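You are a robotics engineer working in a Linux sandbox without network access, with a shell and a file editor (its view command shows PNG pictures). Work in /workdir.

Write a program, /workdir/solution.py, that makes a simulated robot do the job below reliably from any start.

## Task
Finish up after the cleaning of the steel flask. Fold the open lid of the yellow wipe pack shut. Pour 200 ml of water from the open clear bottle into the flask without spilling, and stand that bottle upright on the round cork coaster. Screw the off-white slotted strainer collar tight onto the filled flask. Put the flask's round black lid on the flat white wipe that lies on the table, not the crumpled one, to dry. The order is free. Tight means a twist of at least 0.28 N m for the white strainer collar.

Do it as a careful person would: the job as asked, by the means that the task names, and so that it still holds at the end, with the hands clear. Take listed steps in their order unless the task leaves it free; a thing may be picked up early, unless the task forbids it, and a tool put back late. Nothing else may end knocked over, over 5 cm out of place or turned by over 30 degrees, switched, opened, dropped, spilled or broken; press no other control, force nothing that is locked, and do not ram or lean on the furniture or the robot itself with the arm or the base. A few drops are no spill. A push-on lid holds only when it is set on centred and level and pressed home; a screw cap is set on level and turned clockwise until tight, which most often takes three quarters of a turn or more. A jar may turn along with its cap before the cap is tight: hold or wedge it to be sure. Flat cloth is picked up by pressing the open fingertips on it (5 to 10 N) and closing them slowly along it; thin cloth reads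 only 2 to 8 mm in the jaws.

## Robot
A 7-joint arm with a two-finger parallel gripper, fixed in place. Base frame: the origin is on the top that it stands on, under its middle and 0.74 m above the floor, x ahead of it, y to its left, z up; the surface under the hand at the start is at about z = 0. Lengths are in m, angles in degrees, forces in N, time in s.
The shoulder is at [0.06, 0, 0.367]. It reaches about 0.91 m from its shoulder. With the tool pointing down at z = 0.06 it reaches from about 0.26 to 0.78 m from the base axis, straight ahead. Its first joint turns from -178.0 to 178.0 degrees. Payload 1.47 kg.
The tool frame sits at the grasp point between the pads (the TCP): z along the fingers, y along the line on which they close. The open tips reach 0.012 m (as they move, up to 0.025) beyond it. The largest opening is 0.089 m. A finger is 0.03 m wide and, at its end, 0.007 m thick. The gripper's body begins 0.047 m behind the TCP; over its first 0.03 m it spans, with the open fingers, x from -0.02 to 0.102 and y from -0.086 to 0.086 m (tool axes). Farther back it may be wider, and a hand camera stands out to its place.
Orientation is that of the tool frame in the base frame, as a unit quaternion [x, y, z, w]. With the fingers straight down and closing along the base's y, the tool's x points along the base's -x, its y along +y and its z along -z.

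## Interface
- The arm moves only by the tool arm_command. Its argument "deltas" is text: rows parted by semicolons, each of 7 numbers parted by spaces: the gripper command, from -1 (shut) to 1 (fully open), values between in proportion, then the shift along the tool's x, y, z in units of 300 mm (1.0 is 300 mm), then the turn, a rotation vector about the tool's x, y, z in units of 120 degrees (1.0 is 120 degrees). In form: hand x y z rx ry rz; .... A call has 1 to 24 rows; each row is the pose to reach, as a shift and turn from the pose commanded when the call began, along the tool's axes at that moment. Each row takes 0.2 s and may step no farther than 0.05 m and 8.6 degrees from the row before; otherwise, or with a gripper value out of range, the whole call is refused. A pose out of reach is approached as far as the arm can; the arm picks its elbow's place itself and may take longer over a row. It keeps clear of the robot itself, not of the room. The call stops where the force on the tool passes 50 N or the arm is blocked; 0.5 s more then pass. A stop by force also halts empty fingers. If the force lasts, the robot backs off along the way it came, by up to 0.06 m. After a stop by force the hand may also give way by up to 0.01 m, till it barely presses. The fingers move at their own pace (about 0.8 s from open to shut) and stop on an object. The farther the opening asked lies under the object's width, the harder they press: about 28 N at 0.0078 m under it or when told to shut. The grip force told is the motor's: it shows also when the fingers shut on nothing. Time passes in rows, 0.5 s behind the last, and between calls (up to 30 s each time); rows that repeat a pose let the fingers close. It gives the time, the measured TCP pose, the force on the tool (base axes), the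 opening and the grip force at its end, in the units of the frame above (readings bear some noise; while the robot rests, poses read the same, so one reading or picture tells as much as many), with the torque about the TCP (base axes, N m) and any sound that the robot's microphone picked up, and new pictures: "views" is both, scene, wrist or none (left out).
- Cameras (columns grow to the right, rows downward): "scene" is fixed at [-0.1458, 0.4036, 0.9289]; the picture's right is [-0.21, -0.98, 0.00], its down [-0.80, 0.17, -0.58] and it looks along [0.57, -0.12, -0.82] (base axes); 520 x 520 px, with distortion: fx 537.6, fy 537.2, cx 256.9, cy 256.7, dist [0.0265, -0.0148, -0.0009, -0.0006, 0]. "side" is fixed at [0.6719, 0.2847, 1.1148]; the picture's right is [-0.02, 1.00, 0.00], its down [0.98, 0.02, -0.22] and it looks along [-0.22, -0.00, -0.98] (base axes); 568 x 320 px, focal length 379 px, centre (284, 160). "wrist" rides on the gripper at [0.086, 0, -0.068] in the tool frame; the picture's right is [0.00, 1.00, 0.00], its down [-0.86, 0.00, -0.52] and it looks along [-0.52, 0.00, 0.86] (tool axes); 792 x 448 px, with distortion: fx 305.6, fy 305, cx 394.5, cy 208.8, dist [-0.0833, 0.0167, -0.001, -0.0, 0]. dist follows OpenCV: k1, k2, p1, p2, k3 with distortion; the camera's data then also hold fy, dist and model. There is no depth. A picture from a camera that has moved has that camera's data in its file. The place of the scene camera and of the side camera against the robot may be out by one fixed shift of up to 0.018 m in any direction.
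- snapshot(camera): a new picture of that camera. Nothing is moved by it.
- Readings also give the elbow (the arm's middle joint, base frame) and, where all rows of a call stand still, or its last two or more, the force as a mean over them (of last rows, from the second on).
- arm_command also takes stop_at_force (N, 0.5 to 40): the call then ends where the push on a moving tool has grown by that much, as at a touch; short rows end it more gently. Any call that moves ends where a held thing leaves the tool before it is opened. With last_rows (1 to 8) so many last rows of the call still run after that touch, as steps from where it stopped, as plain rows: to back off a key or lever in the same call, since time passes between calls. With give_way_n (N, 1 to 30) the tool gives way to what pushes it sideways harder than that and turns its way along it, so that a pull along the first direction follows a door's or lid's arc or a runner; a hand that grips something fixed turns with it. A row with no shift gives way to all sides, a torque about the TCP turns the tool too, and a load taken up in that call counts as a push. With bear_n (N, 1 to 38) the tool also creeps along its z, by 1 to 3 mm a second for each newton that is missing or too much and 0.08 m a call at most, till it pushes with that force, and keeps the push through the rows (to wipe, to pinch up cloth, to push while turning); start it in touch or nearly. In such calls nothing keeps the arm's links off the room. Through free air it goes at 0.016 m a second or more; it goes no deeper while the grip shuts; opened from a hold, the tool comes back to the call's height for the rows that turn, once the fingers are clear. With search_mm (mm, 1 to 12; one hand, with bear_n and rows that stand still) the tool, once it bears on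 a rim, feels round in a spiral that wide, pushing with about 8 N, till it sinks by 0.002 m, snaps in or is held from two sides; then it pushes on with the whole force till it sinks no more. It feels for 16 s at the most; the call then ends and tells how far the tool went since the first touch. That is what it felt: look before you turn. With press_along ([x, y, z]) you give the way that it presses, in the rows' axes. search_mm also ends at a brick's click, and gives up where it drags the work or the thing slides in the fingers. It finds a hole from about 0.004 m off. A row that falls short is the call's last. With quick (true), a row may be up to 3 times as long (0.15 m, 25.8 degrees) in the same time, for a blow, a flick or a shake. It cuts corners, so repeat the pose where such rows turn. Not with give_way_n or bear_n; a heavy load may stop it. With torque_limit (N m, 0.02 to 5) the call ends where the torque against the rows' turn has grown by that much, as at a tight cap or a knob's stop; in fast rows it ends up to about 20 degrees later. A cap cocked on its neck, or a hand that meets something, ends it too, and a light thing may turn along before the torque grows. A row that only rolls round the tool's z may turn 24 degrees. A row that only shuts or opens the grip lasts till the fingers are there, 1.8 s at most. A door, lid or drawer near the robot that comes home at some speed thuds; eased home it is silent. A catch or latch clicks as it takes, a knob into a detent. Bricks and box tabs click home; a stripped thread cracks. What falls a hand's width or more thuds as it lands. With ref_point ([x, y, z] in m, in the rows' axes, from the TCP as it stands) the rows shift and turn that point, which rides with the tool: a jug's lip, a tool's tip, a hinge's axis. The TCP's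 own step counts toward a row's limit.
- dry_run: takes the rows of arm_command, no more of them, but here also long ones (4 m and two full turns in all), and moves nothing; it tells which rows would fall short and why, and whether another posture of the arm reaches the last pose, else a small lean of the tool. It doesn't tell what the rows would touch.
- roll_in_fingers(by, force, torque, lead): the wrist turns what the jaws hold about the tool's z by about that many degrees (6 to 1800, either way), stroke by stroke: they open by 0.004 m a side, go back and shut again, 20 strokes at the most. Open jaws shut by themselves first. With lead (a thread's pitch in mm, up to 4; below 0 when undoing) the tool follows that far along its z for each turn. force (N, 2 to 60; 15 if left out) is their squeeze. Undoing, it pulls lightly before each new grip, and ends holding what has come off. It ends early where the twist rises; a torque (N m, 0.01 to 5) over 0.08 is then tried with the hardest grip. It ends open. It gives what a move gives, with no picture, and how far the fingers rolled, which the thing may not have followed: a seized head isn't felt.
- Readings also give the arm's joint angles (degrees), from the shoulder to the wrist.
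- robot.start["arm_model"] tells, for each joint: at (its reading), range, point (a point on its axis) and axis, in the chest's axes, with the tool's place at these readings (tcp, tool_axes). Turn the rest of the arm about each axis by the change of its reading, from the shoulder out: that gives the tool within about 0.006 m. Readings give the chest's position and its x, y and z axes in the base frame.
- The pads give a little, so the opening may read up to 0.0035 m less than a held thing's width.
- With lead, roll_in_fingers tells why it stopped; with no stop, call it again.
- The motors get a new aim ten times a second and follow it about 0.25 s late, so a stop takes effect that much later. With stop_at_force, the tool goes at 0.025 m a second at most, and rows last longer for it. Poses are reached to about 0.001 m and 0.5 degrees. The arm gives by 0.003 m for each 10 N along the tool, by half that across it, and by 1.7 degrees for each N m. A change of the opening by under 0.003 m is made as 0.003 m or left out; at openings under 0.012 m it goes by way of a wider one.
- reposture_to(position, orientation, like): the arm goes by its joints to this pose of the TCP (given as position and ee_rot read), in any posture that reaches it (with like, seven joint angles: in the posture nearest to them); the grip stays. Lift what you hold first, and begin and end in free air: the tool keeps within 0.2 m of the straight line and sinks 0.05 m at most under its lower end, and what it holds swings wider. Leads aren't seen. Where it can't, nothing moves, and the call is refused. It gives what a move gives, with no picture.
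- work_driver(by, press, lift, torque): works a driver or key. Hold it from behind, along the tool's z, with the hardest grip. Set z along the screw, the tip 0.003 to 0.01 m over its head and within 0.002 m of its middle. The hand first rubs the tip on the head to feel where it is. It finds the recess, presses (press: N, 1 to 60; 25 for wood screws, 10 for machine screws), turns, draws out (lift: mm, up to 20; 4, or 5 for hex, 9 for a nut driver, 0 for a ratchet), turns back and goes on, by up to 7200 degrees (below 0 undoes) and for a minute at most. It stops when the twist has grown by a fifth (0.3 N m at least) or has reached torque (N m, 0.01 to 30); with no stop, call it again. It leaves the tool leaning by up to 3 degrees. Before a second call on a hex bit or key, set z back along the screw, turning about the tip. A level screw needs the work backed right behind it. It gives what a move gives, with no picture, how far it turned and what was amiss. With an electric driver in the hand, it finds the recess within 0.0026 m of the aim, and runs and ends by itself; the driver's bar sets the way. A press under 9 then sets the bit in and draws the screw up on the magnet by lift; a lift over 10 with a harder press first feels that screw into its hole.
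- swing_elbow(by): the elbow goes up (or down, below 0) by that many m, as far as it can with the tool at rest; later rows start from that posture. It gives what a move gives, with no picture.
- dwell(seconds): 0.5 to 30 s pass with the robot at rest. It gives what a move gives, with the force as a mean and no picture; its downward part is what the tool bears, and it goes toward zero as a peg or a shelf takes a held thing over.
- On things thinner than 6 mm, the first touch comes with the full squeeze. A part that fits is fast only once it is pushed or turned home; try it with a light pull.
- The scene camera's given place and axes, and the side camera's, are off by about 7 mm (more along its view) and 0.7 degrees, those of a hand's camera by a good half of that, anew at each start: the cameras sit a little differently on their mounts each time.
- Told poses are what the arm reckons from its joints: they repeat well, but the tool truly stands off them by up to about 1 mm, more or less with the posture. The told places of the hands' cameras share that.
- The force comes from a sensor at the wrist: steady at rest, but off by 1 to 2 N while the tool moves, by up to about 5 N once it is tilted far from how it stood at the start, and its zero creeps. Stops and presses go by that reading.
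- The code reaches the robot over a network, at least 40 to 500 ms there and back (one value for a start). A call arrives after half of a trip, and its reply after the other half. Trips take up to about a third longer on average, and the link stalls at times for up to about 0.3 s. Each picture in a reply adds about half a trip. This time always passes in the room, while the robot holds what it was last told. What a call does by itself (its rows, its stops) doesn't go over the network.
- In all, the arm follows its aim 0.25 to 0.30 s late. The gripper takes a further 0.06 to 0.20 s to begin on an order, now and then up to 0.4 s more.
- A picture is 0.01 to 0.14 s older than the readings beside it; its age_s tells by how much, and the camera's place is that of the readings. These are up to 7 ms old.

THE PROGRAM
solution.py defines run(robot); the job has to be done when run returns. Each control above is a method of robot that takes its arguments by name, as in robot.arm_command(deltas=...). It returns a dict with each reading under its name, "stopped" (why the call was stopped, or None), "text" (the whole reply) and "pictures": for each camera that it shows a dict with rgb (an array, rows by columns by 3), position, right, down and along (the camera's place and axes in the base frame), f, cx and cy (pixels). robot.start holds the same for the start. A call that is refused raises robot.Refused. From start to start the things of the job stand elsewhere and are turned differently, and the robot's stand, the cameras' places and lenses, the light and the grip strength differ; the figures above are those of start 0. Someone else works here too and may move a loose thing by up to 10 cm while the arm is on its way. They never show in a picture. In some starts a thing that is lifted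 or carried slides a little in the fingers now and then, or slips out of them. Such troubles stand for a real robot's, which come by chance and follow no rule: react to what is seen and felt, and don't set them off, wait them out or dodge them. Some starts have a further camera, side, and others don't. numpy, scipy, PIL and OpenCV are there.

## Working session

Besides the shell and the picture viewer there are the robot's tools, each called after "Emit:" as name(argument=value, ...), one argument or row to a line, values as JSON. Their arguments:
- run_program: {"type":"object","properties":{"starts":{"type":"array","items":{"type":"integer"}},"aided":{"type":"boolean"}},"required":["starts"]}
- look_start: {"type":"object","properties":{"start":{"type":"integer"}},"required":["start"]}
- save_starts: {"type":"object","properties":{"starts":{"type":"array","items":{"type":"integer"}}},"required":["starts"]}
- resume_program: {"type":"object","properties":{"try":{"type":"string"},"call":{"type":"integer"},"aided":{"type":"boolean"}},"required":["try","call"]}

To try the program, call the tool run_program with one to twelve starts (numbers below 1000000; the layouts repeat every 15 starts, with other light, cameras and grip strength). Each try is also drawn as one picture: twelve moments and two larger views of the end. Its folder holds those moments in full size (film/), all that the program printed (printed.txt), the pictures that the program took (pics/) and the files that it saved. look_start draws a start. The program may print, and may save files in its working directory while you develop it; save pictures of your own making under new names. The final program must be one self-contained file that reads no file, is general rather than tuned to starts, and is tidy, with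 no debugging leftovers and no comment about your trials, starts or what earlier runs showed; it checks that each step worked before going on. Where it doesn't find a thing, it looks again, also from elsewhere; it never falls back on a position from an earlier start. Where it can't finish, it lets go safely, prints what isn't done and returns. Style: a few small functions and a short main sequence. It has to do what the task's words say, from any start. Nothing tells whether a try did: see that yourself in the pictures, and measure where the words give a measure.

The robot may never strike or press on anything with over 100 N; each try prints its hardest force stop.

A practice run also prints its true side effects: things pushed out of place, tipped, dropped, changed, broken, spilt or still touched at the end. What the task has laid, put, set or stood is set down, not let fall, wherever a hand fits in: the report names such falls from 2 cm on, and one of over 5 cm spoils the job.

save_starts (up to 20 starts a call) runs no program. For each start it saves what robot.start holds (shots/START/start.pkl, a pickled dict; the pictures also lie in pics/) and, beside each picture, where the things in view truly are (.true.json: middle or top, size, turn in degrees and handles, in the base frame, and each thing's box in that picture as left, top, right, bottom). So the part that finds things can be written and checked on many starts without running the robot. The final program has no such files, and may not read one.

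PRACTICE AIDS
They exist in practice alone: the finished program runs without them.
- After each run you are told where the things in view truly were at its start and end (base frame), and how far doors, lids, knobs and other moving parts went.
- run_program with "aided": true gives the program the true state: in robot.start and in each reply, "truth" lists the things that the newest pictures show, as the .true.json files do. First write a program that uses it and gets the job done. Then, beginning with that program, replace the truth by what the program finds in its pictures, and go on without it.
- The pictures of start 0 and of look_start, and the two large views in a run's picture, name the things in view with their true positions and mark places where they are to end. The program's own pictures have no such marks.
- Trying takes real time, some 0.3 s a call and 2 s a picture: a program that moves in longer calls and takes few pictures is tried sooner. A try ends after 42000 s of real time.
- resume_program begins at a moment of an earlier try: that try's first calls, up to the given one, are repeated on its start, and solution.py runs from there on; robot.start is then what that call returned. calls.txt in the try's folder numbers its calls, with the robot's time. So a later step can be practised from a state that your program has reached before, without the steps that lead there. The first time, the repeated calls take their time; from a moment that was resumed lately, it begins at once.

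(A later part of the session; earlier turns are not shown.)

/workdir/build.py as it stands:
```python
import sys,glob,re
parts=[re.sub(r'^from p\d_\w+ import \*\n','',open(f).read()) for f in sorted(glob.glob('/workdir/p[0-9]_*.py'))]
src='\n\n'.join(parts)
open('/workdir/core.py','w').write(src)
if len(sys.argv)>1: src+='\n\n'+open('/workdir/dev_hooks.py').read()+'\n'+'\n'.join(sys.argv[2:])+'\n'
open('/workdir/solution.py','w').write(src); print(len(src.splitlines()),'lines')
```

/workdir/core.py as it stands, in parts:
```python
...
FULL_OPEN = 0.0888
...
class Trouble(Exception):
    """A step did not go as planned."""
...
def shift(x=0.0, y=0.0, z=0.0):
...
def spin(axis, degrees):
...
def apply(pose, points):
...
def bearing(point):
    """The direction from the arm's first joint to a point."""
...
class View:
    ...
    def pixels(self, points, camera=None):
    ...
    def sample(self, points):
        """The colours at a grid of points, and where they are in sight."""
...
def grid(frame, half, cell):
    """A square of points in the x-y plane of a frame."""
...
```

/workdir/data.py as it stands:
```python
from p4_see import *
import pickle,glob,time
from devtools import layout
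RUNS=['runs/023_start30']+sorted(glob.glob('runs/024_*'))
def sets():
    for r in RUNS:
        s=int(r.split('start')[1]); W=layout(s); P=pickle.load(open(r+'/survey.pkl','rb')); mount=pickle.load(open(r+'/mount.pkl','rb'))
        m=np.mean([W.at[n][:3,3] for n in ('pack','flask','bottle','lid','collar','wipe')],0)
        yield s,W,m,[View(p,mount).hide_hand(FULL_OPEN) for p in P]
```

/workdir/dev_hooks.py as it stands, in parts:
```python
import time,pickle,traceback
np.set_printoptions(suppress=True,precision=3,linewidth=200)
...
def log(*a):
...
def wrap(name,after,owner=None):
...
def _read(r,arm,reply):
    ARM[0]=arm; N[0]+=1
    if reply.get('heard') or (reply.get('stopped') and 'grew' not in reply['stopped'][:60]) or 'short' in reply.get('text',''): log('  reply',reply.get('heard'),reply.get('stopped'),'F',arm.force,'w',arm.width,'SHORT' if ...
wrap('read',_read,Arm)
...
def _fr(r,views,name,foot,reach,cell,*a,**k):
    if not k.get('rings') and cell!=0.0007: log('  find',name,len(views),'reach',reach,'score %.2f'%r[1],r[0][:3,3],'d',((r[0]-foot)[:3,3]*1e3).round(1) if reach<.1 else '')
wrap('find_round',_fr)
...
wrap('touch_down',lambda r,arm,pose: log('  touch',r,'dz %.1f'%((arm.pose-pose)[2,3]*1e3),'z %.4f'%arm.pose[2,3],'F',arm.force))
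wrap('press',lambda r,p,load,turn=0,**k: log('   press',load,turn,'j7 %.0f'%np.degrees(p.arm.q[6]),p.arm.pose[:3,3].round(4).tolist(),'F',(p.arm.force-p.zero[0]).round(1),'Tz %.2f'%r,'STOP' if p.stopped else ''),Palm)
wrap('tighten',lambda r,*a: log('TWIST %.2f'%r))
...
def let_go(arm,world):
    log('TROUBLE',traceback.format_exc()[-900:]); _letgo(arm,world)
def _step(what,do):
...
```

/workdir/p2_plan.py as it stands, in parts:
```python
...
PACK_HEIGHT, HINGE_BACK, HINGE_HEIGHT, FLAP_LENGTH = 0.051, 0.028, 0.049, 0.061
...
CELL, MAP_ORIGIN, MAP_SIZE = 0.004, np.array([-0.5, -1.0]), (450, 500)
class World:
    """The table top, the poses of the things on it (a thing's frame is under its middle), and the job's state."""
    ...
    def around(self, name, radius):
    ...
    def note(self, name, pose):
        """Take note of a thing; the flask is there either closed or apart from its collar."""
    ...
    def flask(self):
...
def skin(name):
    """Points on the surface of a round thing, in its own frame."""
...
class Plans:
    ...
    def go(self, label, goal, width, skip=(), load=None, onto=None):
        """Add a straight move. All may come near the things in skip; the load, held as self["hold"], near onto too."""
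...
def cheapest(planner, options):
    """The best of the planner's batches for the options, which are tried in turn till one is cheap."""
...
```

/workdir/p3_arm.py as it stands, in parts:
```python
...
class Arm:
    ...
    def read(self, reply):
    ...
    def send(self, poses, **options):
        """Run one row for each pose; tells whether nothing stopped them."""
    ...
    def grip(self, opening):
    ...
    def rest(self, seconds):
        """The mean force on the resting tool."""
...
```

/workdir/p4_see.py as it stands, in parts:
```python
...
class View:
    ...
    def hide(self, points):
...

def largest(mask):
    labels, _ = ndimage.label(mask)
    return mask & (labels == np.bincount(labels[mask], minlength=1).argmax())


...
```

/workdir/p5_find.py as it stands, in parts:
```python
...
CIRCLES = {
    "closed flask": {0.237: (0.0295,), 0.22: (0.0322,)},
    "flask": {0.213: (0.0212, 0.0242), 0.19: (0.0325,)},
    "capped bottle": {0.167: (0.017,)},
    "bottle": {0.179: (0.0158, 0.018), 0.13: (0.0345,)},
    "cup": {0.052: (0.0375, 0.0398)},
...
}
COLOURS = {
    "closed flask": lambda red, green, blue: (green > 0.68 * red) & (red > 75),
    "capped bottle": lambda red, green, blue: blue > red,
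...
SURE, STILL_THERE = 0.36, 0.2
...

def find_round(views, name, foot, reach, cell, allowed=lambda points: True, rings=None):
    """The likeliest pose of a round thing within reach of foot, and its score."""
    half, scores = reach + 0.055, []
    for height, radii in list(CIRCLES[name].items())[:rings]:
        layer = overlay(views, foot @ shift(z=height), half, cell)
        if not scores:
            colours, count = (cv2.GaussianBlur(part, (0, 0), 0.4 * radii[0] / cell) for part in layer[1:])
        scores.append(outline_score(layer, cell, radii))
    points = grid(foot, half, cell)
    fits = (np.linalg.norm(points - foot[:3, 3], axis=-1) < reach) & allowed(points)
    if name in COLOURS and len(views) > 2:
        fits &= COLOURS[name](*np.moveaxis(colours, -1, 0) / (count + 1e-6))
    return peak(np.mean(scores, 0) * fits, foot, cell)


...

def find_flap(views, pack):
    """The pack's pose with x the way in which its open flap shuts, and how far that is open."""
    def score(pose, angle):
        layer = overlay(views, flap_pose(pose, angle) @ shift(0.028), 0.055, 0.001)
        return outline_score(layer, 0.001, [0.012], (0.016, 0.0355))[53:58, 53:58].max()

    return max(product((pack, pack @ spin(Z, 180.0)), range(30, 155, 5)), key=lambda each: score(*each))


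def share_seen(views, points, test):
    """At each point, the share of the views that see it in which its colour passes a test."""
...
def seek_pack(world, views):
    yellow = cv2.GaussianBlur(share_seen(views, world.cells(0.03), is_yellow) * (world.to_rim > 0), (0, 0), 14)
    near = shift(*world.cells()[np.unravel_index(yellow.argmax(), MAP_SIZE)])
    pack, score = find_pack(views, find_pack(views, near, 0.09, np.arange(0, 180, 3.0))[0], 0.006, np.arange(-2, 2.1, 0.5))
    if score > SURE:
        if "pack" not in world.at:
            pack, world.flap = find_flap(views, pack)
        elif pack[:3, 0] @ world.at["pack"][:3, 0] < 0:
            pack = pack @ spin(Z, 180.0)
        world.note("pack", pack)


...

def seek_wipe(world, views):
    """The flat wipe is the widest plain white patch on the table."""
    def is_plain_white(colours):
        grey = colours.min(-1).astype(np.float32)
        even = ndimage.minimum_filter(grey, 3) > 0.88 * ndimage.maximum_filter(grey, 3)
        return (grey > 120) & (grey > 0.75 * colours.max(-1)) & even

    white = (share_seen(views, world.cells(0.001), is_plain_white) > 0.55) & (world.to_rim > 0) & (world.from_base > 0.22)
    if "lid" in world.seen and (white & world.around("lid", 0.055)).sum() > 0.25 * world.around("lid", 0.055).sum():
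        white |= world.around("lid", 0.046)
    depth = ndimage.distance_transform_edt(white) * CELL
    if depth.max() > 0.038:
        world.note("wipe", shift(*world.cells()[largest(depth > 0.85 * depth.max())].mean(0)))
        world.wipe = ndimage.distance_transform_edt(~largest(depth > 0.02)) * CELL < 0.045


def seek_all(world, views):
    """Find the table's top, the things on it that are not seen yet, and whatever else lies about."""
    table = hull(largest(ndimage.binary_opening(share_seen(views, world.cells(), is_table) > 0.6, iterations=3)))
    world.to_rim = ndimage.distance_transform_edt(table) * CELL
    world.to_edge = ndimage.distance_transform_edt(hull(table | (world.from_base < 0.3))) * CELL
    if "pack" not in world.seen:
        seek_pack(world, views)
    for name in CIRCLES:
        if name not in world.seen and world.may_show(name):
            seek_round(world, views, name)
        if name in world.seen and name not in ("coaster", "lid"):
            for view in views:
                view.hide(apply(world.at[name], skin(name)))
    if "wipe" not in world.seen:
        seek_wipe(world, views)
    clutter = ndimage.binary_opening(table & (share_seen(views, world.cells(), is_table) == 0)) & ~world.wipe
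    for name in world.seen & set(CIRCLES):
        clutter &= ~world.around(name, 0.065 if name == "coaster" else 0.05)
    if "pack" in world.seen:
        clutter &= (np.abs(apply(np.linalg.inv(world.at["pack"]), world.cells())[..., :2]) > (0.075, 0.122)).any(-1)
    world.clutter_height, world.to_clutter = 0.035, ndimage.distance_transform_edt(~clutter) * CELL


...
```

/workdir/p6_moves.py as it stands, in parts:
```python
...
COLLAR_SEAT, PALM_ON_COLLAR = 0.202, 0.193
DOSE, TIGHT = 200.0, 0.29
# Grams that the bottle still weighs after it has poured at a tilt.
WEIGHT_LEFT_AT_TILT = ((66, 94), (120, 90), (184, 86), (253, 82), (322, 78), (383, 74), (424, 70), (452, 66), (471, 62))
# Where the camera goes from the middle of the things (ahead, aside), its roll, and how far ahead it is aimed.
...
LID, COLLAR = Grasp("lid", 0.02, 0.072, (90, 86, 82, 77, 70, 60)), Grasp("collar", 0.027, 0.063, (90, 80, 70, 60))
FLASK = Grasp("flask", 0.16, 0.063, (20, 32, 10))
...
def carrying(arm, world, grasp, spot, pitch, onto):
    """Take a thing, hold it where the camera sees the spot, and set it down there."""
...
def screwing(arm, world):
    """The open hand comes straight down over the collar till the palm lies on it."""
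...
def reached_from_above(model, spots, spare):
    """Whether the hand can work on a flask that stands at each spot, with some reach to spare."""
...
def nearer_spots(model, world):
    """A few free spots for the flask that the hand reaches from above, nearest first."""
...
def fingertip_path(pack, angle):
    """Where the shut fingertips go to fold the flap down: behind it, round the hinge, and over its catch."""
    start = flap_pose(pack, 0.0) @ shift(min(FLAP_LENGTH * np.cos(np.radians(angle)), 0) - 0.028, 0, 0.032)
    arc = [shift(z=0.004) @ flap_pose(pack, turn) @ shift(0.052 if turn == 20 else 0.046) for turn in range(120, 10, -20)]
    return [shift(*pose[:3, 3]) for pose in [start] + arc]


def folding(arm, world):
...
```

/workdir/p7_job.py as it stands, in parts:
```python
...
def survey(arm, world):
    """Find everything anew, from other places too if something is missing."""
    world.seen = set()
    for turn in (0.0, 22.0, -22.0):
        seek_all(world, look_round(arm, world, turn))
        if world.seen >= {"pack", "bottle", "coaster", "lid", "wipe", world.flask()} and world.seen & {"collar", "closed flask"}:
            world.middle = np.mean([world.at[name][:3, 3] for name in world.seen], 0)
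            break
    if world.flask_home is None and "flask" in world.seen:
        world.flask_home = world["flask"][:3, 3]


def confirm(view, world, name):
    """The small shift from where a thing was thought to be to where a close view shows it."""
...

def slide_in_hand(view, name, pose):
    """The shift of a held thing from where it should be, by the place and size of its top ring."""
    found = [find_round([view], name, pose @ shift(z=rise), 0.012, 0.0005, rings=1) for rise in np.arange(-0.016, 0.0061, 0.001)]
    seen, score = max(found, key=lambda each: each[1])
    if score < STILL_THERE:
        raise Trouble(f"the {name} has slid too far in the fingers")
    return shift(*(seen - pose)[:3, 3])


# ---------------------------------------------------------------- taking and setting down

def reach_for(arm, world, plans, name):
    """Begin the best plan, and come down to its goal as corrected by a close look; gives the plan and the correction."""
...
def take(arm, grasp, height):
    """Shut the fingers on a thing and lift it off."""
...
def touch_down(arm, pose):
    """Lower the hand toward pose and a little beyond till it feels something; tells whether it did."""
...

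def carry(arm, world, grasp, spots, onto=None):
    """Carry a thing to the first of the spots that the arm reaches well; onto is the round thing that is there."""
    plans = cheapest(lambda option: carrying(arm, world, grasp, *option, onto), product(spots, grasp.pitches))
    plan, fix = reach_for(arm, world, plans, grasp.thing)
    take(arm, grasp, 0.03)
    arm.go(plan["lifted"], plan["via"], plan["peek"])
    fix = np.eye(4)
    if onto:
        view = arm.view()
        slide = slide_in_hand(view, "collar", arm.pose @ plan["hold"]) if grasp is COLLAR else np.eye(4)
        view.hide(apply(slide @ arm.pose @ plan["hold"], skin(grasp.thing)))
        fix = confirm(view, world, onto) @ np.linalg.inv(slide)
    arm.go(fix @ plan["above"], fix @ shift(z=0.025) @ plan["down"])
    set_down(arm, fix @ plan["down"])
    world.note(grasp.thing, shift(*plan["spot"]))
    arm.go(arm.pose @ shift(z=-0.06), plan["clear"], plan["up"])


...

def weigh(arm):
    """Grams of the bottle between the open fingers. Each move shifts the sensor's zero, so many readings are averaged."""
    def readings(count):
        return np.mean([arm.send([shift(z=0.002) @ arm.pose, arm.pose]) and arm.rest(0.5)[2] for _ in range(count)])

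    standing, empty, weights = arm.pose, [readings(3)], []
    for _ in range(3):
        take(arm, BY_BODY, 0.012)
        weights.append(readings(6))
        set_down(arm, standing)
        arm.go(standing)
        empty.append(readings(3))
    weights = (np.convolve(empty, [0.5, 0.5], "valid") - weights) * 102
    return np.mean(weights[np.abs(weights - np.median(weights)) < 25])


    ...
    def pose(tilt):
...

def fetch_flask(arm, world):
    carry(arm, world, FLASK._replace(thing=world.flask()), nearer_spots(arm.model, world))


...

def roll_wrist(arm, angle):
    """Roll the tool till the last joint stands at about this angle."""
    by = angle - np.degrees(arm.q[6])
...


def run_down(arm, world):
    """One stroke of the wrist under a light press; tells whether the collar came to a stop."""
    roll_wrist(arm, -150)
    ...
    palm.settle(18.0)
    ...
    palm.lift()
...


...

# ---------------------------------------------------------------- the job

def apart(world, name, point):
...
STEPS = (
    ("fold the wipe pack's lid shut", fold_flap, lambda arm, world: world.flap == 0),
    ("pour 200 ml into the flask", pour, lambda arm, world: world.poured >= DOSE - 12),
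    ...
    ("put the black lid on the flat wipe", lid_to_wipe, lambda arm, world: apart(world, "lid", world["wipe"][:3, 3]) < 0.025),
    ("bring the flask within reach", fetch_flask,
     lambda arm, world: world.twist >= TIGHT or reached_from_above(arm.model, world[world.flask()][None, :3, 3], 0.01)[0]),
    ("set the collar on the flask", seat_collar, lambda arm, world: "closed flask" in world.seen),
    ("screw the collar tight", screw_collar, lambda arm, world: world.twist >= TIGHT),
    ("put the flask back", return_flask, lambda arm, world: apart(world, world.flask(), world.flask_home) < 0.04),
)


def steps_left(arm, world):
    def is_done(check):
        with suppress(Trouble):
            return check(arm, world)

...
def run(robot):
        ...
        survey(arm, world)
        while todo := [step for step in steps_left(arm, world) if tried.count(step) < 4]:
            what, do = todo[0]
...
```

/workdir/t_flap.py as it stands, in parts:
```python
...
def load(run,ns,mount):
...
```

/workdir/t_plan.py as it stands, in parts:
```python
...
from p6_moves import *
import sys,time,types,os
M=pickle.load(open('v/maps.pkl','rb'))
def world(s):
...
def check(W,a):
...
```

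```bash
cd /workdir && cat > t_dbg.py <<'E'
from t_close import *
from t_flap import load as loadv
import pickle
C=load('runs/025_start45'); c=C[13]; v=c['view']; S=4
img=cv2.resize(v.rgb,None,fx=S,fy=S,interpolation=cv2.INTER_CUBIC)
for h,r,col in ((.037,.0305,(0,255,0)),(.037,.028,(0,0,255)),(.0,.031,(255,0,255)),(.02,.0322,(0,255,255))):
    a=np.linspace(0,6.28,60); P=apply(c['pose'],np.stack([r*np.cos(a),r*np.sin(a),0*a+h],1))
    for p in v.pixels(P): cv2.circle(img,tuple(np.int32((p*S+S/2-.5).round()).tolist()),2,col,-1)
A=img[200*S:430*S,280*S:510*S]
r='runs/025_start45'; fs=sorted(__import__('glob').glob(r+'/pics/*wrist.png'),key=lambda f:int(f.split('/')[-1].split('_')[0]))[1:]
n=len(fs); V=loadv(r,slice(n-12,n-6),pickle.load(open(r+'/mount.pkl','rb')))
g=grid(shift(.756,.153,.001),.15,.004)
def is_plain_white(colours):
        grey = colours.min(-1).astype(np.float32)
        even = ndimage.minimum_filter(grey, 3) > 0.88 * ndimage.maximum_filter(grey, 3)
        return (grey > 120) & (grey > 0.75 * colours.max(-1)) & even
T=[w.sample(g)[0]*np.uint8(w.sample(g)[1][...,None]) for w in V]+[np.uint8(share_seen(V,g,is_plain_white)[...,None]*np.ones(3)*255)]
T+=[np.uint8((T[-1]>140)*255),0*T[0]]
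B=cv2.resize(np.vstack([np.hstack(T[k:k+3]) for k in (0,3,6)]),(920,920),interpolation=cv2.INTER_NEAREST)
cv2.imwrite('v/dbg.png',np.hstack([A,B])[...,::-1])
E
python3 t_dbg.py
```

```text
(no output)
```

View /workdir/v/dbg.png

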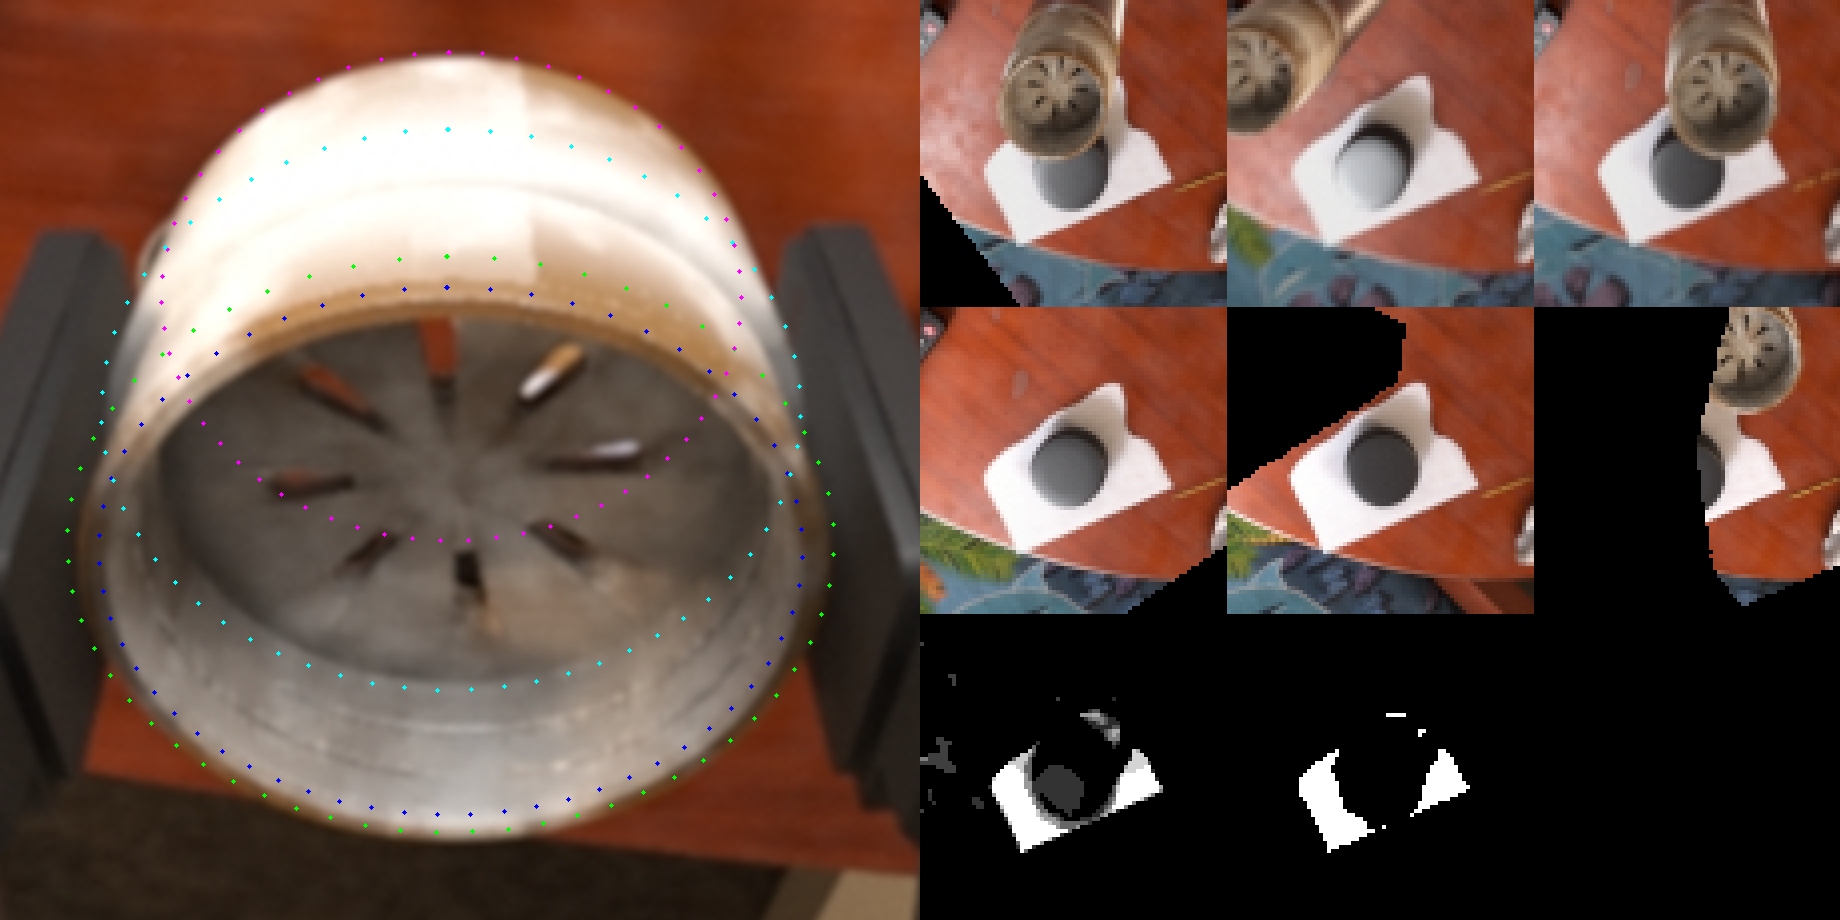

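```bash
cd /workdir && python3 - <<'E'
s=open('p5_find.py').read()
s=s.replace('''COLOURS = {
''','''CIRCLES_IN_HAND = {"bottle": {0.179: (0.0158, 0.018)}, "collar": {0.037: (0.027, 0.0295), 0.0: (0.0315,)}}
COLOURS = {
''')
s=s.replace("allowed=lambda points: True, rings=None):","allowed=lambda points: True, circles=CIRCLES):").replace("list(CIRCLES[name].items())[:rings]","circles[name].items()")
s=s.replace('''def find_flap(views, pack):
    """The pack's pose with x the way in which its open flap shuts, and how far that is open."""''','''def find_flap(views, packs):
    """Of the pack's possible poses the one with x the way in which its flap shuts, and how far that is open."""''')
s=s.replace("product((pack, pack @ spin(Z, 180.0)), range(30, 155, 5))","product(packs, range(70, 155, 5))")
s=s.replace('''        if "pack" not in world.at:
            pack, world.flap = find_flap(views, pack)
        elif pack[:3, 0] @ world.at["pack"][:3, 0] < 0:
            pack = pack @ spin(Z, 180.0)
        world.note("pack", pack)
''','''        packs = [each for each in (pack, pack @ spin(Z, 180.0)) if each[:3, 0] @ world.at.get("pack", each)[:3, 0] > 0]
        pack, world.flap = (packs[0], 0) if world.flap == 0 else find_flap(views, packs)
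        world.note("pack", pack)
''')
a=s.index('def seek_wipe('); b=s.index('def seek_all(')
s=s[:a]+'''def seek_wipe(world, views):
    """The flat wipe is what shows pale all round the black lid, or else the widest plain white patch on the table."""
    cells = world.cells(0.001)
    if "lid" in world.seen:
        ring = world.around("lid", 0.06) & ~world.around("lid", 0.04)
        pale = cells[ring & (share_seen(views, cells, is_pale) > 0.5)]
        if len(pale) > 0.25 * ring.sum() and np.linalg.norm(pale.mean(0) - world["lid"][:3, 3]) < 0.022:
            return world.note("wipe", shift(*pale.mean(0)))
    white = (share_seen(views, cells, is_plain_white) > 0.55) & (world.to_rim > 0) & (world.from_base > 0.22)
    depth = ndimage.distance_transform_edt(white) * CELL
    if depth.max() > 0.038:
        world.note("wipe", shift(*cells[largest(depth > 0.85 * depth.max())].mean(0)))
        world.wipe = ndimage.distance_transform_edt(~largest(depth > 0.02)) * CELL < 0.045


'''+s[b:]
open('p5_find.py','w').write(s)
s=open('p4_see.py').read()
s=s.replace('''def largest(mask):''','''def is_pale(colours):
    return (colours.min(-1) > 85) & (colours.min(-1) > 0.7 * colours.max(-1))


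def is_plain_white(colours):
    grey = colours.min(-1).astype(np.float32)
    even = ndimage.minimum_filter(grey, 3) > 0.88 * ndimage.maximum_filter(grey, 3)
    return (grey > 120) & (grey > 0.75 * colours.max(-1)) & even


def largest(mask):''')
open('p4_see.py','w').write(s)
s=open('p6_moves.py').read()
s=s.replace("shift(min(FLAP_LENGTH * np.cos(np.radians(angle)), 0) - 0.028, 0, 0.032)","shift(FLAP_LENGTH * np.cos(np.radians(max(angle, 120))) - 0.026, 0, 0.032 - 0.015 * (angle > 130))")
s=s.replace("((66, 94), (120, 90), (184, 86), (253, 82), (322, 78), (383, 74), (424, 70), (452, 66), (471, 62))","((102, 94), (156, 90), (220, 86), (289, 82), (358, 78), (419, 74), (460, 70), (488, 66), (507, 62))")
open('p6_moves.py','w').write(s)

s=open('p7_job.py').read()
s=s.replace('''    if world.flask_home is None and "flask" in world.seen:
        world.flask_home = world["flask"][:3, 3]
''','')
a=s.index('def slide_in_hand('); b=s.index('# ---------------------------------------------------------------- taking')
s=s[:a]+'''def slide_in_hand(view, name, pose):
    """The shift of a held thing from where it should be, by the place and size of its rings."""
    view = copy(view)
    view.clear = np.ones_like(view.clear)
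    seen, score = max((find_round([view], name, pose @ shift(z=rise), 0.012, 0.0005, circles=CIRCLES_IN_HAND)
                       for rise in np.arange(-0.016, 0.0061, 0.001)), key=lambda each: each[1])
    if score < STILL_THERE:
        raise Trouble(f"the {name} has slid too far in the fingers")
    return shift(*(seen - pose)[:3, 3])


'''+s[b:]
a=s.index('def carry('); b=s.index('def weigh(')
s=s[:a]+'''def carry(arm, world, grasp, spots, onto=None, put=set_down):
    """Carry a thing to the first of the spots that the arm reaches well; onto is the round thing that is there."""
    plans = cheapest(lambda option: carrying(arm, world, grasp, *option, onto), product(spots, grasp.pitches))
    plan, _ = reach_for(arm, world, plans, grasp.thing)
    take(arm, grasp, 0.03)
    arm.go(plan["lifted"], plan["via"], plan["peek"])
    fix = np.eye(4)
    if onto:
        view = arm.view()
        slide = slide_in_hand(view, "collar", arm.pose @ plan["hold"]) if grasp is COLLAR else np.eye(4)
        view.hide(apply(slide @ arm.pose @ plan["hold"], skin(grasp.thing)))
        fix = confirm(view, world, onto) @ np.linalg.inv(slide)
    arm.go(fix @ plan["above"], fix @ shift(z=0.025) @ plan["down"])
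    put(arm, fix @ plan["down"])
    world.note(grasp.thing, shift(*plan["spot"]))
    arm.go(arm.pose @ shift(z=-0.06), plan["clear"], plan["up"])


class Press:
    """Lowers the tool onto something and presses, in steps that keep the push from dragging or tipping it."""

    def __init__(self, arm, depth, height=np.inf):
        self.arm, self.height = arm, height
        self.zero_force, self.zero_torque = arm.rest(1.0), arm.torque
        if not touch_down(arm, shift(z=-depth) @ arm.pose):
            raise Trouble("felt nothing to press on")

    def load(self):
        return self.arm.force[2] - self.zero_force[2]

    def step(self, load, turn=0.0, **options):
        """One step toward a load, with a turn about the tool's axis; gives the twist."""
        arm = self.arm
        force, torque = arm.force - self.zero_force, arm.torque - self.zero_torque
        sideways = np.array([force[0] + torque[1] / self.height, force[1] - torque[0] / self.height, 0])
        rise = np.clip((self.load() - load) * 0.0007, -0.008, 0.008)
        move = 0.0002 * sideways + rise * (Z + 0.25 * spin(Z, bearing(arm.pose[:3, 3]))[:3, 0])
        rows = max(2, int(np.ceil(abs(turn) / 8)))
        shares = np.minimum(1, np.arange(1, rows + 3) / rows)
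        arm.send([shift(*move * share) @ arm.pose @ spin(Z, turn * share) for share in shares], **options)
        return arm.torque[2] - self.zero_torque[2]

    def settle(self, load):
        for _ in range(10):
            if abs(self.load() - load) > 2.0:
                self.step(load)

    def lift(self):
        self.settle(0.0)
        self.arm.move(shift(z=0.012) @ self.arm.pose, pace=0.5)


# ---------------------------------------------------------------- the steps of the job

def fold_flap(arm, world):
    """Push the flap over with the shut fingertips, and press harder and harder till its catch clicks."""
    plan, fix = reach_for(arm, world, folding(arm, world), "pack")
    path = [fix @ tip @ plan["hand"] for tip in fingertip_path(world["pack"], world.flap)]
    arm.grip(0.0)
    arm.sounds = ""
    arm.go(*path, pace=0.5)
    press = Press(arm, 0.012)
    for load in range(8, 45, 4):
        if "click" not in arm.sounds and arm.pose[2, 3] > path[-1][2, 3] - 0.023:
            press.step(load)
    if "click" in arm.sounds:
        world.flap = 0
    press.lift()
    arm.go(arm.pose @ shift(z=-0.03))
    arm.grip(FULL_OPEN)
    arm.go(plan["clear"], plan["up"])


'''+s[b:]
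s=s.replace('''    def readings(count):
        return np.mean([arm.send([shift(z=0.002) @ arm.pose, arm.pose]) and arm.rest(0.5)[2] for _ in range(count)])
''','''    def reading():
        arm.send([shift(z=0.002) @ arm.pose, arm.pose])
        return arm.rest(0.5)[2]

    def readings(count):
        return np.mean([reading() for _ in range(count)])
''')
a=s.index('def fetch_flask('); b=s.index('def roll_wrist(')
s=s[:a]+'''def fetched_flask(arm, world):
    """Bring the flask nearer if the hand can't work on it from above; tells whether that was needed."""
    place = world[world.flask()][:3, 3]
    if reached_from_above(arm.model, place[None], 0.01)[0]:
        return False
    world.flask_home = place if world.flask_home is None else world.flask_home
    carry(arm, world, FLASK._replace(thing=world.flask()), nearer_spots(arm.model, world))
    return True


def return_flask(arm, world):
    carry(arm, world, FLASK._replace(thing=world.flask()), [world.flask_home])


def feel_onto_neck(arm, pose):
    """Let go of the collar only where it has sunk over the flask's neck, and not on the rim."""
    across = np.cross(pose[:3, 1], Z)
    for aside in (0.0, 0.0025, -0.0025, 0.005, -0.005):
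        arm.go(shift(*aside * across + 0.018 * Z) @ pose)
        if touch_down(arm, shift(*aside * across) @ pose) and arm.pose[2, 3] < pose[2, 3] + 0.005:
            return arm.grip(FULL_OPEN)
    raise Trouble("the collar does not go onto the neck")


def seat_collar(arm, world):
    if world.poured < DOSE / 2:
        raise Trouble("the flask is not filled")
    if not fetched_flask(arm, world):
        carry(arm, world, COLLAR, [world["flask"][:3, 3] + COLLAR_SEAT * Z], "flask", feel_onto_neck)
        world.note("closed flask", world["flask"])


'''+s[b:]
a=s.index('def run_down('); b=s.index('# ---------------------------------------------------------------- the job')
s=s[:a]+'''def run_down(arm):
    """One stroke of the wrist with the palm lightly on the collar; tells whether the collar came to a stop."""
    roll_wrist(arm, -150)
    press, snug = Press(arm, 0.015, PALM_ON_COLLAR), False
    press.settle(18.0)
    while not snug and np.degrees(arm.q[6]) < 130:
        snug = press.step(18.0, 24.0, torque_limit=0.1) > 0.13 or arm.reply["stopped"]
    press.lift()
    return snug


def tighten(arm):
    """Turn on in small steps under a hard press, which keeps the flask from turning; gives the twist that held."""
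    roll_wrist(arm, 0)
    press, twists = Press(arm, 0.015, PALM_ON_COLLAR), []
    press.settle(42.0)
    while len(twists) < 20 and min(twists[-2:], default=0) < TIGHT + 0.06:
        twists.append(press.step(42.0, 2.0))
    press.lift()
    return np.median(twists[-3:])


def screw_collar(arm, world):
    if not fetched_flask(arm, world):
        plan, _ = reach_for(arm, world, screwing(arm, world), "closed flask")
        any(run_down(arm) for _ in range(4))
        world.twist = tighten(arm)
        arm.go(plan["before"], plan["over"], plan["high"])


'''+s[b:]
a=s.index('    ("bring the flask within reach"'); b=s.index('    ("set the collar on')
s=s[:a]+s[b:]
s=s.replace("lambda arm, world: apart(world, world.flask(), world.flask_home) < 0.04),","\n     lambda arm, world: world.flask_home is None or apart(world, world.flask(), world.flask_home) < 0.04),").replace("return_flask, \n","return_flask,\n")
s=s.replace("lambda arm, world:","lambda world:").replace("check(arm, world)","check(world)").replace("steps_left(arm, world)","steps_left(world)").replace("tried.count(step) < 4","tried.count(step) < 5")
open('p7_job.py','w').write(s)
s=open('dev_hooks.py').read()
s=s.replace("k.get('rings')","k.get('circles')").replace("rings=1","circles=CIRCLES_IN_HAND")
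s=s.replace("""wrap('press',lambda r,p,load,turn=0,**k: log('   press',load,turn,'j7 %.0f'%np.degrees(p.arm.q[6]),p.arm.pose[:3,3].round(4).tolist(),'F',(p.arm.force-p.zero[0]).round(1),'Tz %.2f'%r,'STOP' if p.stopped else ''),Palm)""","""wrap('step',lambda r,p,load,turn=0,**k: log('   press',load,turn,'j7 %.0f'%np.degrees(p.arm.q[6]),p.arm.pose[:3,3].round(4).tolist(),'F',(p.arm.force-p.zero_force).round(1),'Tz %.2f'%r,'STOP' if p.arm.reply['stopped'] else ''),Press)""")
s=s.replace("'grew' not in reply['stopped'][:60]","'as was asked' not in reply['stopped']")
s=s.replace("log('TROUBLE',traceback.format_exc()[-900:])","log('TROUBLE',sys.exc_info()[1],[f.name+':'+str(f.lineno) for f in traceback.extract_tb(sys.exc_info()[2])[2:]])").replace("import time,","import sys,time,")
open('dev_hooks.py','w').write(s)
E
cat > t_dbg.py <<'E'
from t_close import *
from p7_job import *
from t_flap import load as loadv
C=load('runs/025_start45')
for i in (5,7,13):
    c=C[i]; r=slide_in_hand(c['view'],c['name'],c['pose']); print(c['name'],(c['pose'][:3,:3].T@r[:3,3]*1e3).round(1))
v=c['view']; v.clear[:]=1
for z in range(-8,5):
    p,s=find_round([v],'collar',c['pose']@shift(z=z/1000),.012,.0005,circles=CIRCLES_IN_HAND); print(z,round(s,2),((np.linalg.inv(c['pose'])@p)[:2,3]*1e3).round(1),end=' | ')
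r='runs/025_start45'; V=loadv(r,slice(-12,-6),pickle.load(open(r+'/mount.pkl','rb')))
W=World(0.); W.middle=np.array([.5,.26,0]); W.at['closed flask']=shift(.5275,.1785,0); seek_all(W,V); print({n:W.at[n][:2,3].round(3) for n in W.seen},W.flap)
E
python3 t_dbg.py; python3 build.py dev
```

```text
bottle [ 0.2  0.7 -0. ]
bottle [ 0.7  0.8 -1. ]
collar [ 0.3 -0.3  2. ]
-8 0.27 [-3.4  0.2] | -7 0.28 [-4.6  2. ] | -6 0.29 [-4.   2.1] | -5 0.29 [-3.1  0.2] | -4 0.31 [-2.4 -1.1] | -3 0.32 [-2.3  0.5] | -2 0.34 [-2.3  0.7] | -1 0.37 [-1.6  0.7] | 0 0.39 [-1.1  0.5] | 1 0.41 [-0.7 -0.1] | 2 0.41 [ 0.3 -0.3] | 3 0.38 [ 0.8 -0.2] | 4 0.35 [ 0.7 -0.1] | {'cup': array([0.362, 0.394]), 'lid': array([0.756, 0.153]), 'bottle': array([0.193, 0.337]), 'wipe': array([0.759, 0.155]), 'coaster': array([0.2 , 0.33]), 'closed flask': array([0.527, 0.178]), 'pack': array([0.62 , 0.461]), 'capped bottle': array([0.428, 0.122])} 150
1343 lines
```

```bash
cd /workdir && wc -l p*.py dev_hooks.py solution.py && cat p6_moves.py
```

```text
   146 p1_motion.py
   179 p2_plan.py
    89 p3_arm.py
   160 p4_see.py
   183 p5_find.py
   158 p6_moves.py
   356 p7_job.py
    12 plate.py
    18 plot.py
    62 dev_hooks.py
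  1343 solution.py
  2706 total
from p5_find import *
# ---------------------------------------------------------------- planning the moves

SAFE, TRIES = 0.40, 1000
BOTTLE_HEIGHT, BOTTLE_LIP, FLASK_HEIGHT, COASTER_HEIGHT = 0.179, 0.016, 0.213, 0.006
COLLAR_SEAT, PALM_ON_COLLAR = 0.202, 0.193
DOSE, TIGHT = 200.0, 0.29
# Grams that the bottle still weighs after it has poured at a tilt.
WEIGHT_LEFT_AT_TILT = ((102, 94), (156, 90), (220, 86), (289, 82), (358, 78), (419, 74), (460, 70), (488, 66), (507, 62))
# Where the camera goes from the middle of the things (ahead, aside), its roll, and how far ahead it is aimed.
LOOKOUTS = ((-0.15, 0.06, -90, -0.22), (-0.06, 0.16, -50, -0.02), (-0.18, 0.0, 0, 0.0),
            (0.05, 0.0, 0, 0.0), (-0.06, -0.16, 50, -0.02), (-0.15, -0.06, 90, -0.22))
# How a thing is taken: the grasp point's height, its width there, and the tool's pitches, best first.
Grasp = namedtuple("Grasp", "thing height width pitches")
BY_BODY, BY_NECK = Grasp("bottle", 0.105, 0.066, (24, 31, 16)), Grasp("bottle", 0.179, 0.036, (90, 65, 45, 32, 20))
LID, COLLAR = Grasp("lid", 0.02, 0.072, (90, 86, 82, 77, 70, 60)), Grasp("collar", 0.027, 0.063, (90, 80, 70, 60))
FLASK = Grasp("flask", 0.16, 0.063, (20, 32, 10))


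def looking(arm, world, middle, ahead, aside, roll, aimed):
    """Plans for one view of the things from above."""
    frame, nearer = shift(*middle[:2], world.top) @ spin(Z, bearing(middle)), np.linspace(-0.1, 0.25, 200)
    eye = frame @ shift(ahead - nearer, aside, 0.5)
    along = (frame @ (aimed, 0, 0.08, 1) - eye[:, :, 3])[:, :3]
    right = np.cross(along, (frame @ spin(Z, roll))[:3, 0])
    axes = np.stack([right, np.cross(along, right), along], -1)
    eye[:, :3, :3] = axes / np.linalg.norm(axes, axis=1, keepdims=True)
    goal = eye @ np.linalg.inv(EYE)
    plans = Plans(arm.model, world, arm.model.postures(goal), nearer=nearer).go("look", goal, FULL_OPEN)
    plans["cost"] += 10 * np.abs(plans["nearer"]) + 0.2 * np.abs(plans["q"][:, [1, 2, 4]]).sum(1)
    return plans


def drawn_in(poses, by):
    """The poses moved toward the robot."""
    toward = spin(Z, bearing(poses[:, :3, 3]))[:, :3, 0] * -by[:, None]
    return shift(*toward.T) @ poses


def nudged(plans, poses, by):
    """The poses moved sideways at random, mostly by little."""
    return shift(*RNG.uniform(-by, by, (2, len(plans))) * plans.draw(0, 1)) @ poses


def leaving(plans, *skip, labels=("away", "clear", "up"), back=0.06):
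    """Go on by backing off along the fingers and rising in two stages."""
    plans.go(labels[0], plans["pose"] @ shift(z=-back), FULL_OPEN, skip=skip).branch(TRIES // 2)
    plans.go(labels[1], nudged(plans, shift(z=plans.draw(0.02, 0.14)) @ plans["pose"], 0.08), FULL_OPEN).branch(TRIES // 2)
    rise = np.maximum(0.02, plans.world.top + SAFE - plans.draw(0, 0.08) - plans["pose"][:, 2, 3])
    up = drawn_in(shift(z=rise) @ plans["pose"], plans.draw(0, 0.25)) @ spin(Y, plans.draw(-10, 35))
    return plans.go(labels[2], nudged(plans, up, 0.15), FULL_OPEN)


def reaching(arm, world, goal, name, /, **notes):
    """Plans that come down to the goals at a thing; the way is sought backward from them."""
    plans = Plans(arm.model, world, arm.model.postures(goal), **notes).go("goal", goal, FULL_OPEN, skip=[name])
    leaving(plans, name, labels=("before", "over", "high"))
    plans["first_q"], plans["cost"] = plans["q"], np.zeros(len(plans))
    plans.go("over", plans["over"], FULL_OPEN).go("before", plans["before"], FULL_OPEN)
    return plans.go("goal", plans["goal"], FULL_OPEN, skip=[name])


def grasping(arm, world, grasp, pitch):
    foot = shift(*world[grasp.thing][:3, 3])
    heading = bearing(foot[:3, 3]) + RNG.uniform(-1, 1, TRIES) * (60 + pitch)
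    lowest = 0.004 + finger_tip(grasp.width) * np.sin(np.radians(pitch)) + 0.015 * np.cos(np.radians(pitch))
    pose = foot @ shift(z=max(grasp.height, lowest)) @ aim(heading, pitch) @ shift(z=-0.006 * (pitch < 40))
    plans = reaching(arm, world, pose, grasp.thing, heading=heading, hold=np.linalg.inv(pose) @ foot @ spin(Z, heading))
    plans.branch(TRIES)
    return plans.go("off", shift(z=0.03) @ plans["goal"], grasp.width, load=grasp.thing)


def carrying(arm, world, grasp, spot, pitch, onto):
    """Take a thing, hold it where the camera sees the spot, and set it down there."""
    plans, load = grasping(arm, world, grasp, pitch), dict(width=grasp.width, load=grasp.thing)
    plans["cost"] += 0.03 * abs(pitch - grasp.pitches[0])
    lean = spin(Y, plans.draw(0, 30) * plans.draw(0, 1) * (grasp in (LID, COLLAR)))
    plans.go("lifted", nudged(plans, shift(z=plans.draw(0.03, 0.23)) @ plans["off"], 0.2) @ lean, **load)
    plans.keep(np.resize(np.arange(len(plans)), 2 * TRIES))
    heading = bearing(spot) + plans.draw(-1, 1) * plans.draw(0, 60 + pitch)
    rise, back = plans.draw(0.03, 0.03 + 0.2 * plans.draw(0, 1)), 0.05 + 0.4 * np.tan(np.radians(max(0, 60 - pitch)))
    plans["down"] = shift(*spot) @ spin(Z, heading) @ np.linalg.inv(plans["hold"])
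    plans["above"] = shift(z=rise) @ plans["down"]
    plans["peek"] = shift(*(spin(Z, heading)[:, :3, 0] * -back * (onto is not None)).T) @ shift(z=plans.draw(0.015, back)) @ plans["above"]
    via = between(plans["lifted"], plans["peek"], 0.5)
    via[:, 2, 3] = np.maximum(plans["lifted"][:, 2, 3], plans["peek"][:, 2, 3])
    plans.go("via", nudged(plans, via, 0.15), **load)
    plans.go("peek", plans["peek"], **load).go("above", plans["above"], **load).go("down", plans["down"], skip=[onto], **load)
    plans["spot"], plans.world = np.tile(spot, (len(plans), 1)), copy(world)
    plans.world.at = {**world.at, grasp.thing: shift(*spot)}
    return leaving(plans, grasp.thing, onto)


def pouring_pose(flask, way, twist, tilt):
    """The bottle's pose when it is tilted toward way, with its lip over the flask's mouth."""
    above = np.interp(tilt, [0, 45, 55, 70, 80, 90], [0.215, 0.165, 0.05, 0.017, 0.011, 0.008])
    short = np.interp(tilt, [0, 45, 55, 70], [0.06, 0.03, 0.022, 0.006])
    lip = shift(*flask[:3, 3]) @ spin(Z, way) @ shift(-short, 0, FLASK_HEIGHT + above)
    return lip @ spin(Y, tilt) @ shift(-BOTTLE_LIP, 0, -BOTTLE_HEIGHT) @ spin(Z, twist)


def pouring(arm, world, pitch):
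    """The bottle is tilted sideways, so that its weight can't turn it between the pads, and is then put back."""
    plans, load = grasping(arm, world, BY_BODY, pitch), dict(width=BY_BODY.width, load="bottle")
    lifted = nudged(plans, shift(z=plans.draw(0.195, 0.21)) @ plans["off"], 0.08)
    plans.go("lifted", lifted, **load).branch(TRIES)
    plans["twist"] = plans.draw(62, 80) * np.sign(plans.draw(-1, 1))
    plans["way"] = plans["heading"] + plans.draw(-120, 120) - plans["twist"]
    for tilt in (0, 45, 55, 70, 96, 70, 55, 45, 0):
        bottle = pouring_pose(world["flask"], plans["way"], plans["twist"], tilt)
        plans.go("tilted", bottle @ np.linalg.inv(plans["hold"]), onto="flask", **load)
    for label in ("lifted", "off", "goal"):
        plans.go(label, plans[label], **load)
    return leaving(plans, "bottle")


def screwing(arm, world):
    """The open hand comes straight down over the collar till the palm lies on it."""
    foot = shift(*world["closed flask"][:3, 3])
    over_collar = foot @ shift(z=PALM_ON_COLLAR + 0.012) @ aim(bearing(foot[:3, 3]) + RNG.uniform(-30, 30, TRIES), 90.0)
    plans = reaching(arm, world, over_collar, "closed flask")
    plans["cost"] += np.abs(plans["q"][:, [2, 4, 6]]).sum(1)
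    return plans


def reached_from_above(model, spots, spare):
    """Whether the hand can work on a flask that stands at each spot, with some reach to spare."""
    goal = drawn_in(shift(*spots.T), np.full(len(spots), -spare)) @ shift(z=PALM_ON_COLLAR + 0.075) @ aim(bearing(spots), 90.0)
    goal = np.repeat(goal, 8, 0)
    move, turn = gap(model.forward(model.postures(goal))[0], goal)
    return (np.linalg.norm(move, axis=1) + 0.002 * np.linalg.norm(turn, axis=1) < 0.001).reshape(-1, 8).any(1)


def nearer_spots(model, world):
    """A few free spots for the flask that the hand reaches from above, nearest first."""
    spots = grid(world[world.flask()], 0.36, 0.02).reshape(-1, 3)
    free = np.minimum(world.distances(spots, [world.flask()]).min(1) - 0.03, world.lookup(world.to_clutter, spots))
    spots = spots[(free > 0.045) & (world.lookup(world.to_rim, spots) > 0.08)]
    spots = spots[reached_from_above(model, spots, 0.025)] if len(spots) else spots
    return spots[np.argsort(np.linalg.norm(spots - world[world.flask()][:3, 3], axis=1))[:12:3]]


def fingertip_path(pack, angle):
    """Where the shut fingertips go to fold the flap down: behind it, round the hinge, and over its catch."""
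    start = flap_pose(pack, 0.0) @ shift(FLAP_LENGTH * np.cos(np.radians(max(angle, 120))) - 0.026, 0, 0.032 - 0.015 * (angle > 130))
    arc = [shift(z=0.004) @ flap_pose(pack, turn) @ shift(0.052 if turn == 20 else 0.046) for turn in range(120, 10, -20)]
    return [shift(*pose[:3, 3]) for pose in [start] + arc]


def folding(arm, world):
    path = fingertip_path(world["pack"], world.flap)
    heading, pitch = bearing(path[0][:3, 3]) + RNG.uniform(-120, 120, TRIES), RNG.uniform(55, 90, TRIES)
    hand = aim(heading, pitch) @ shift(z=-finger_tip(0.0))
    plans = reaching(arm, world, shift(z=0.045) @ path[0] @ hand, "pack", hand=hand, pitch=pitch)
    plans["cost"] += (90 - plans["pitch"]) * 0.1
    for tip in path + [shift(z=-0.02) @ path[-1]]:
        plans.go("tip", tip @ plans["hand"], 0.0, skip=["pack"])
    return leaving(plans, "pack")
```

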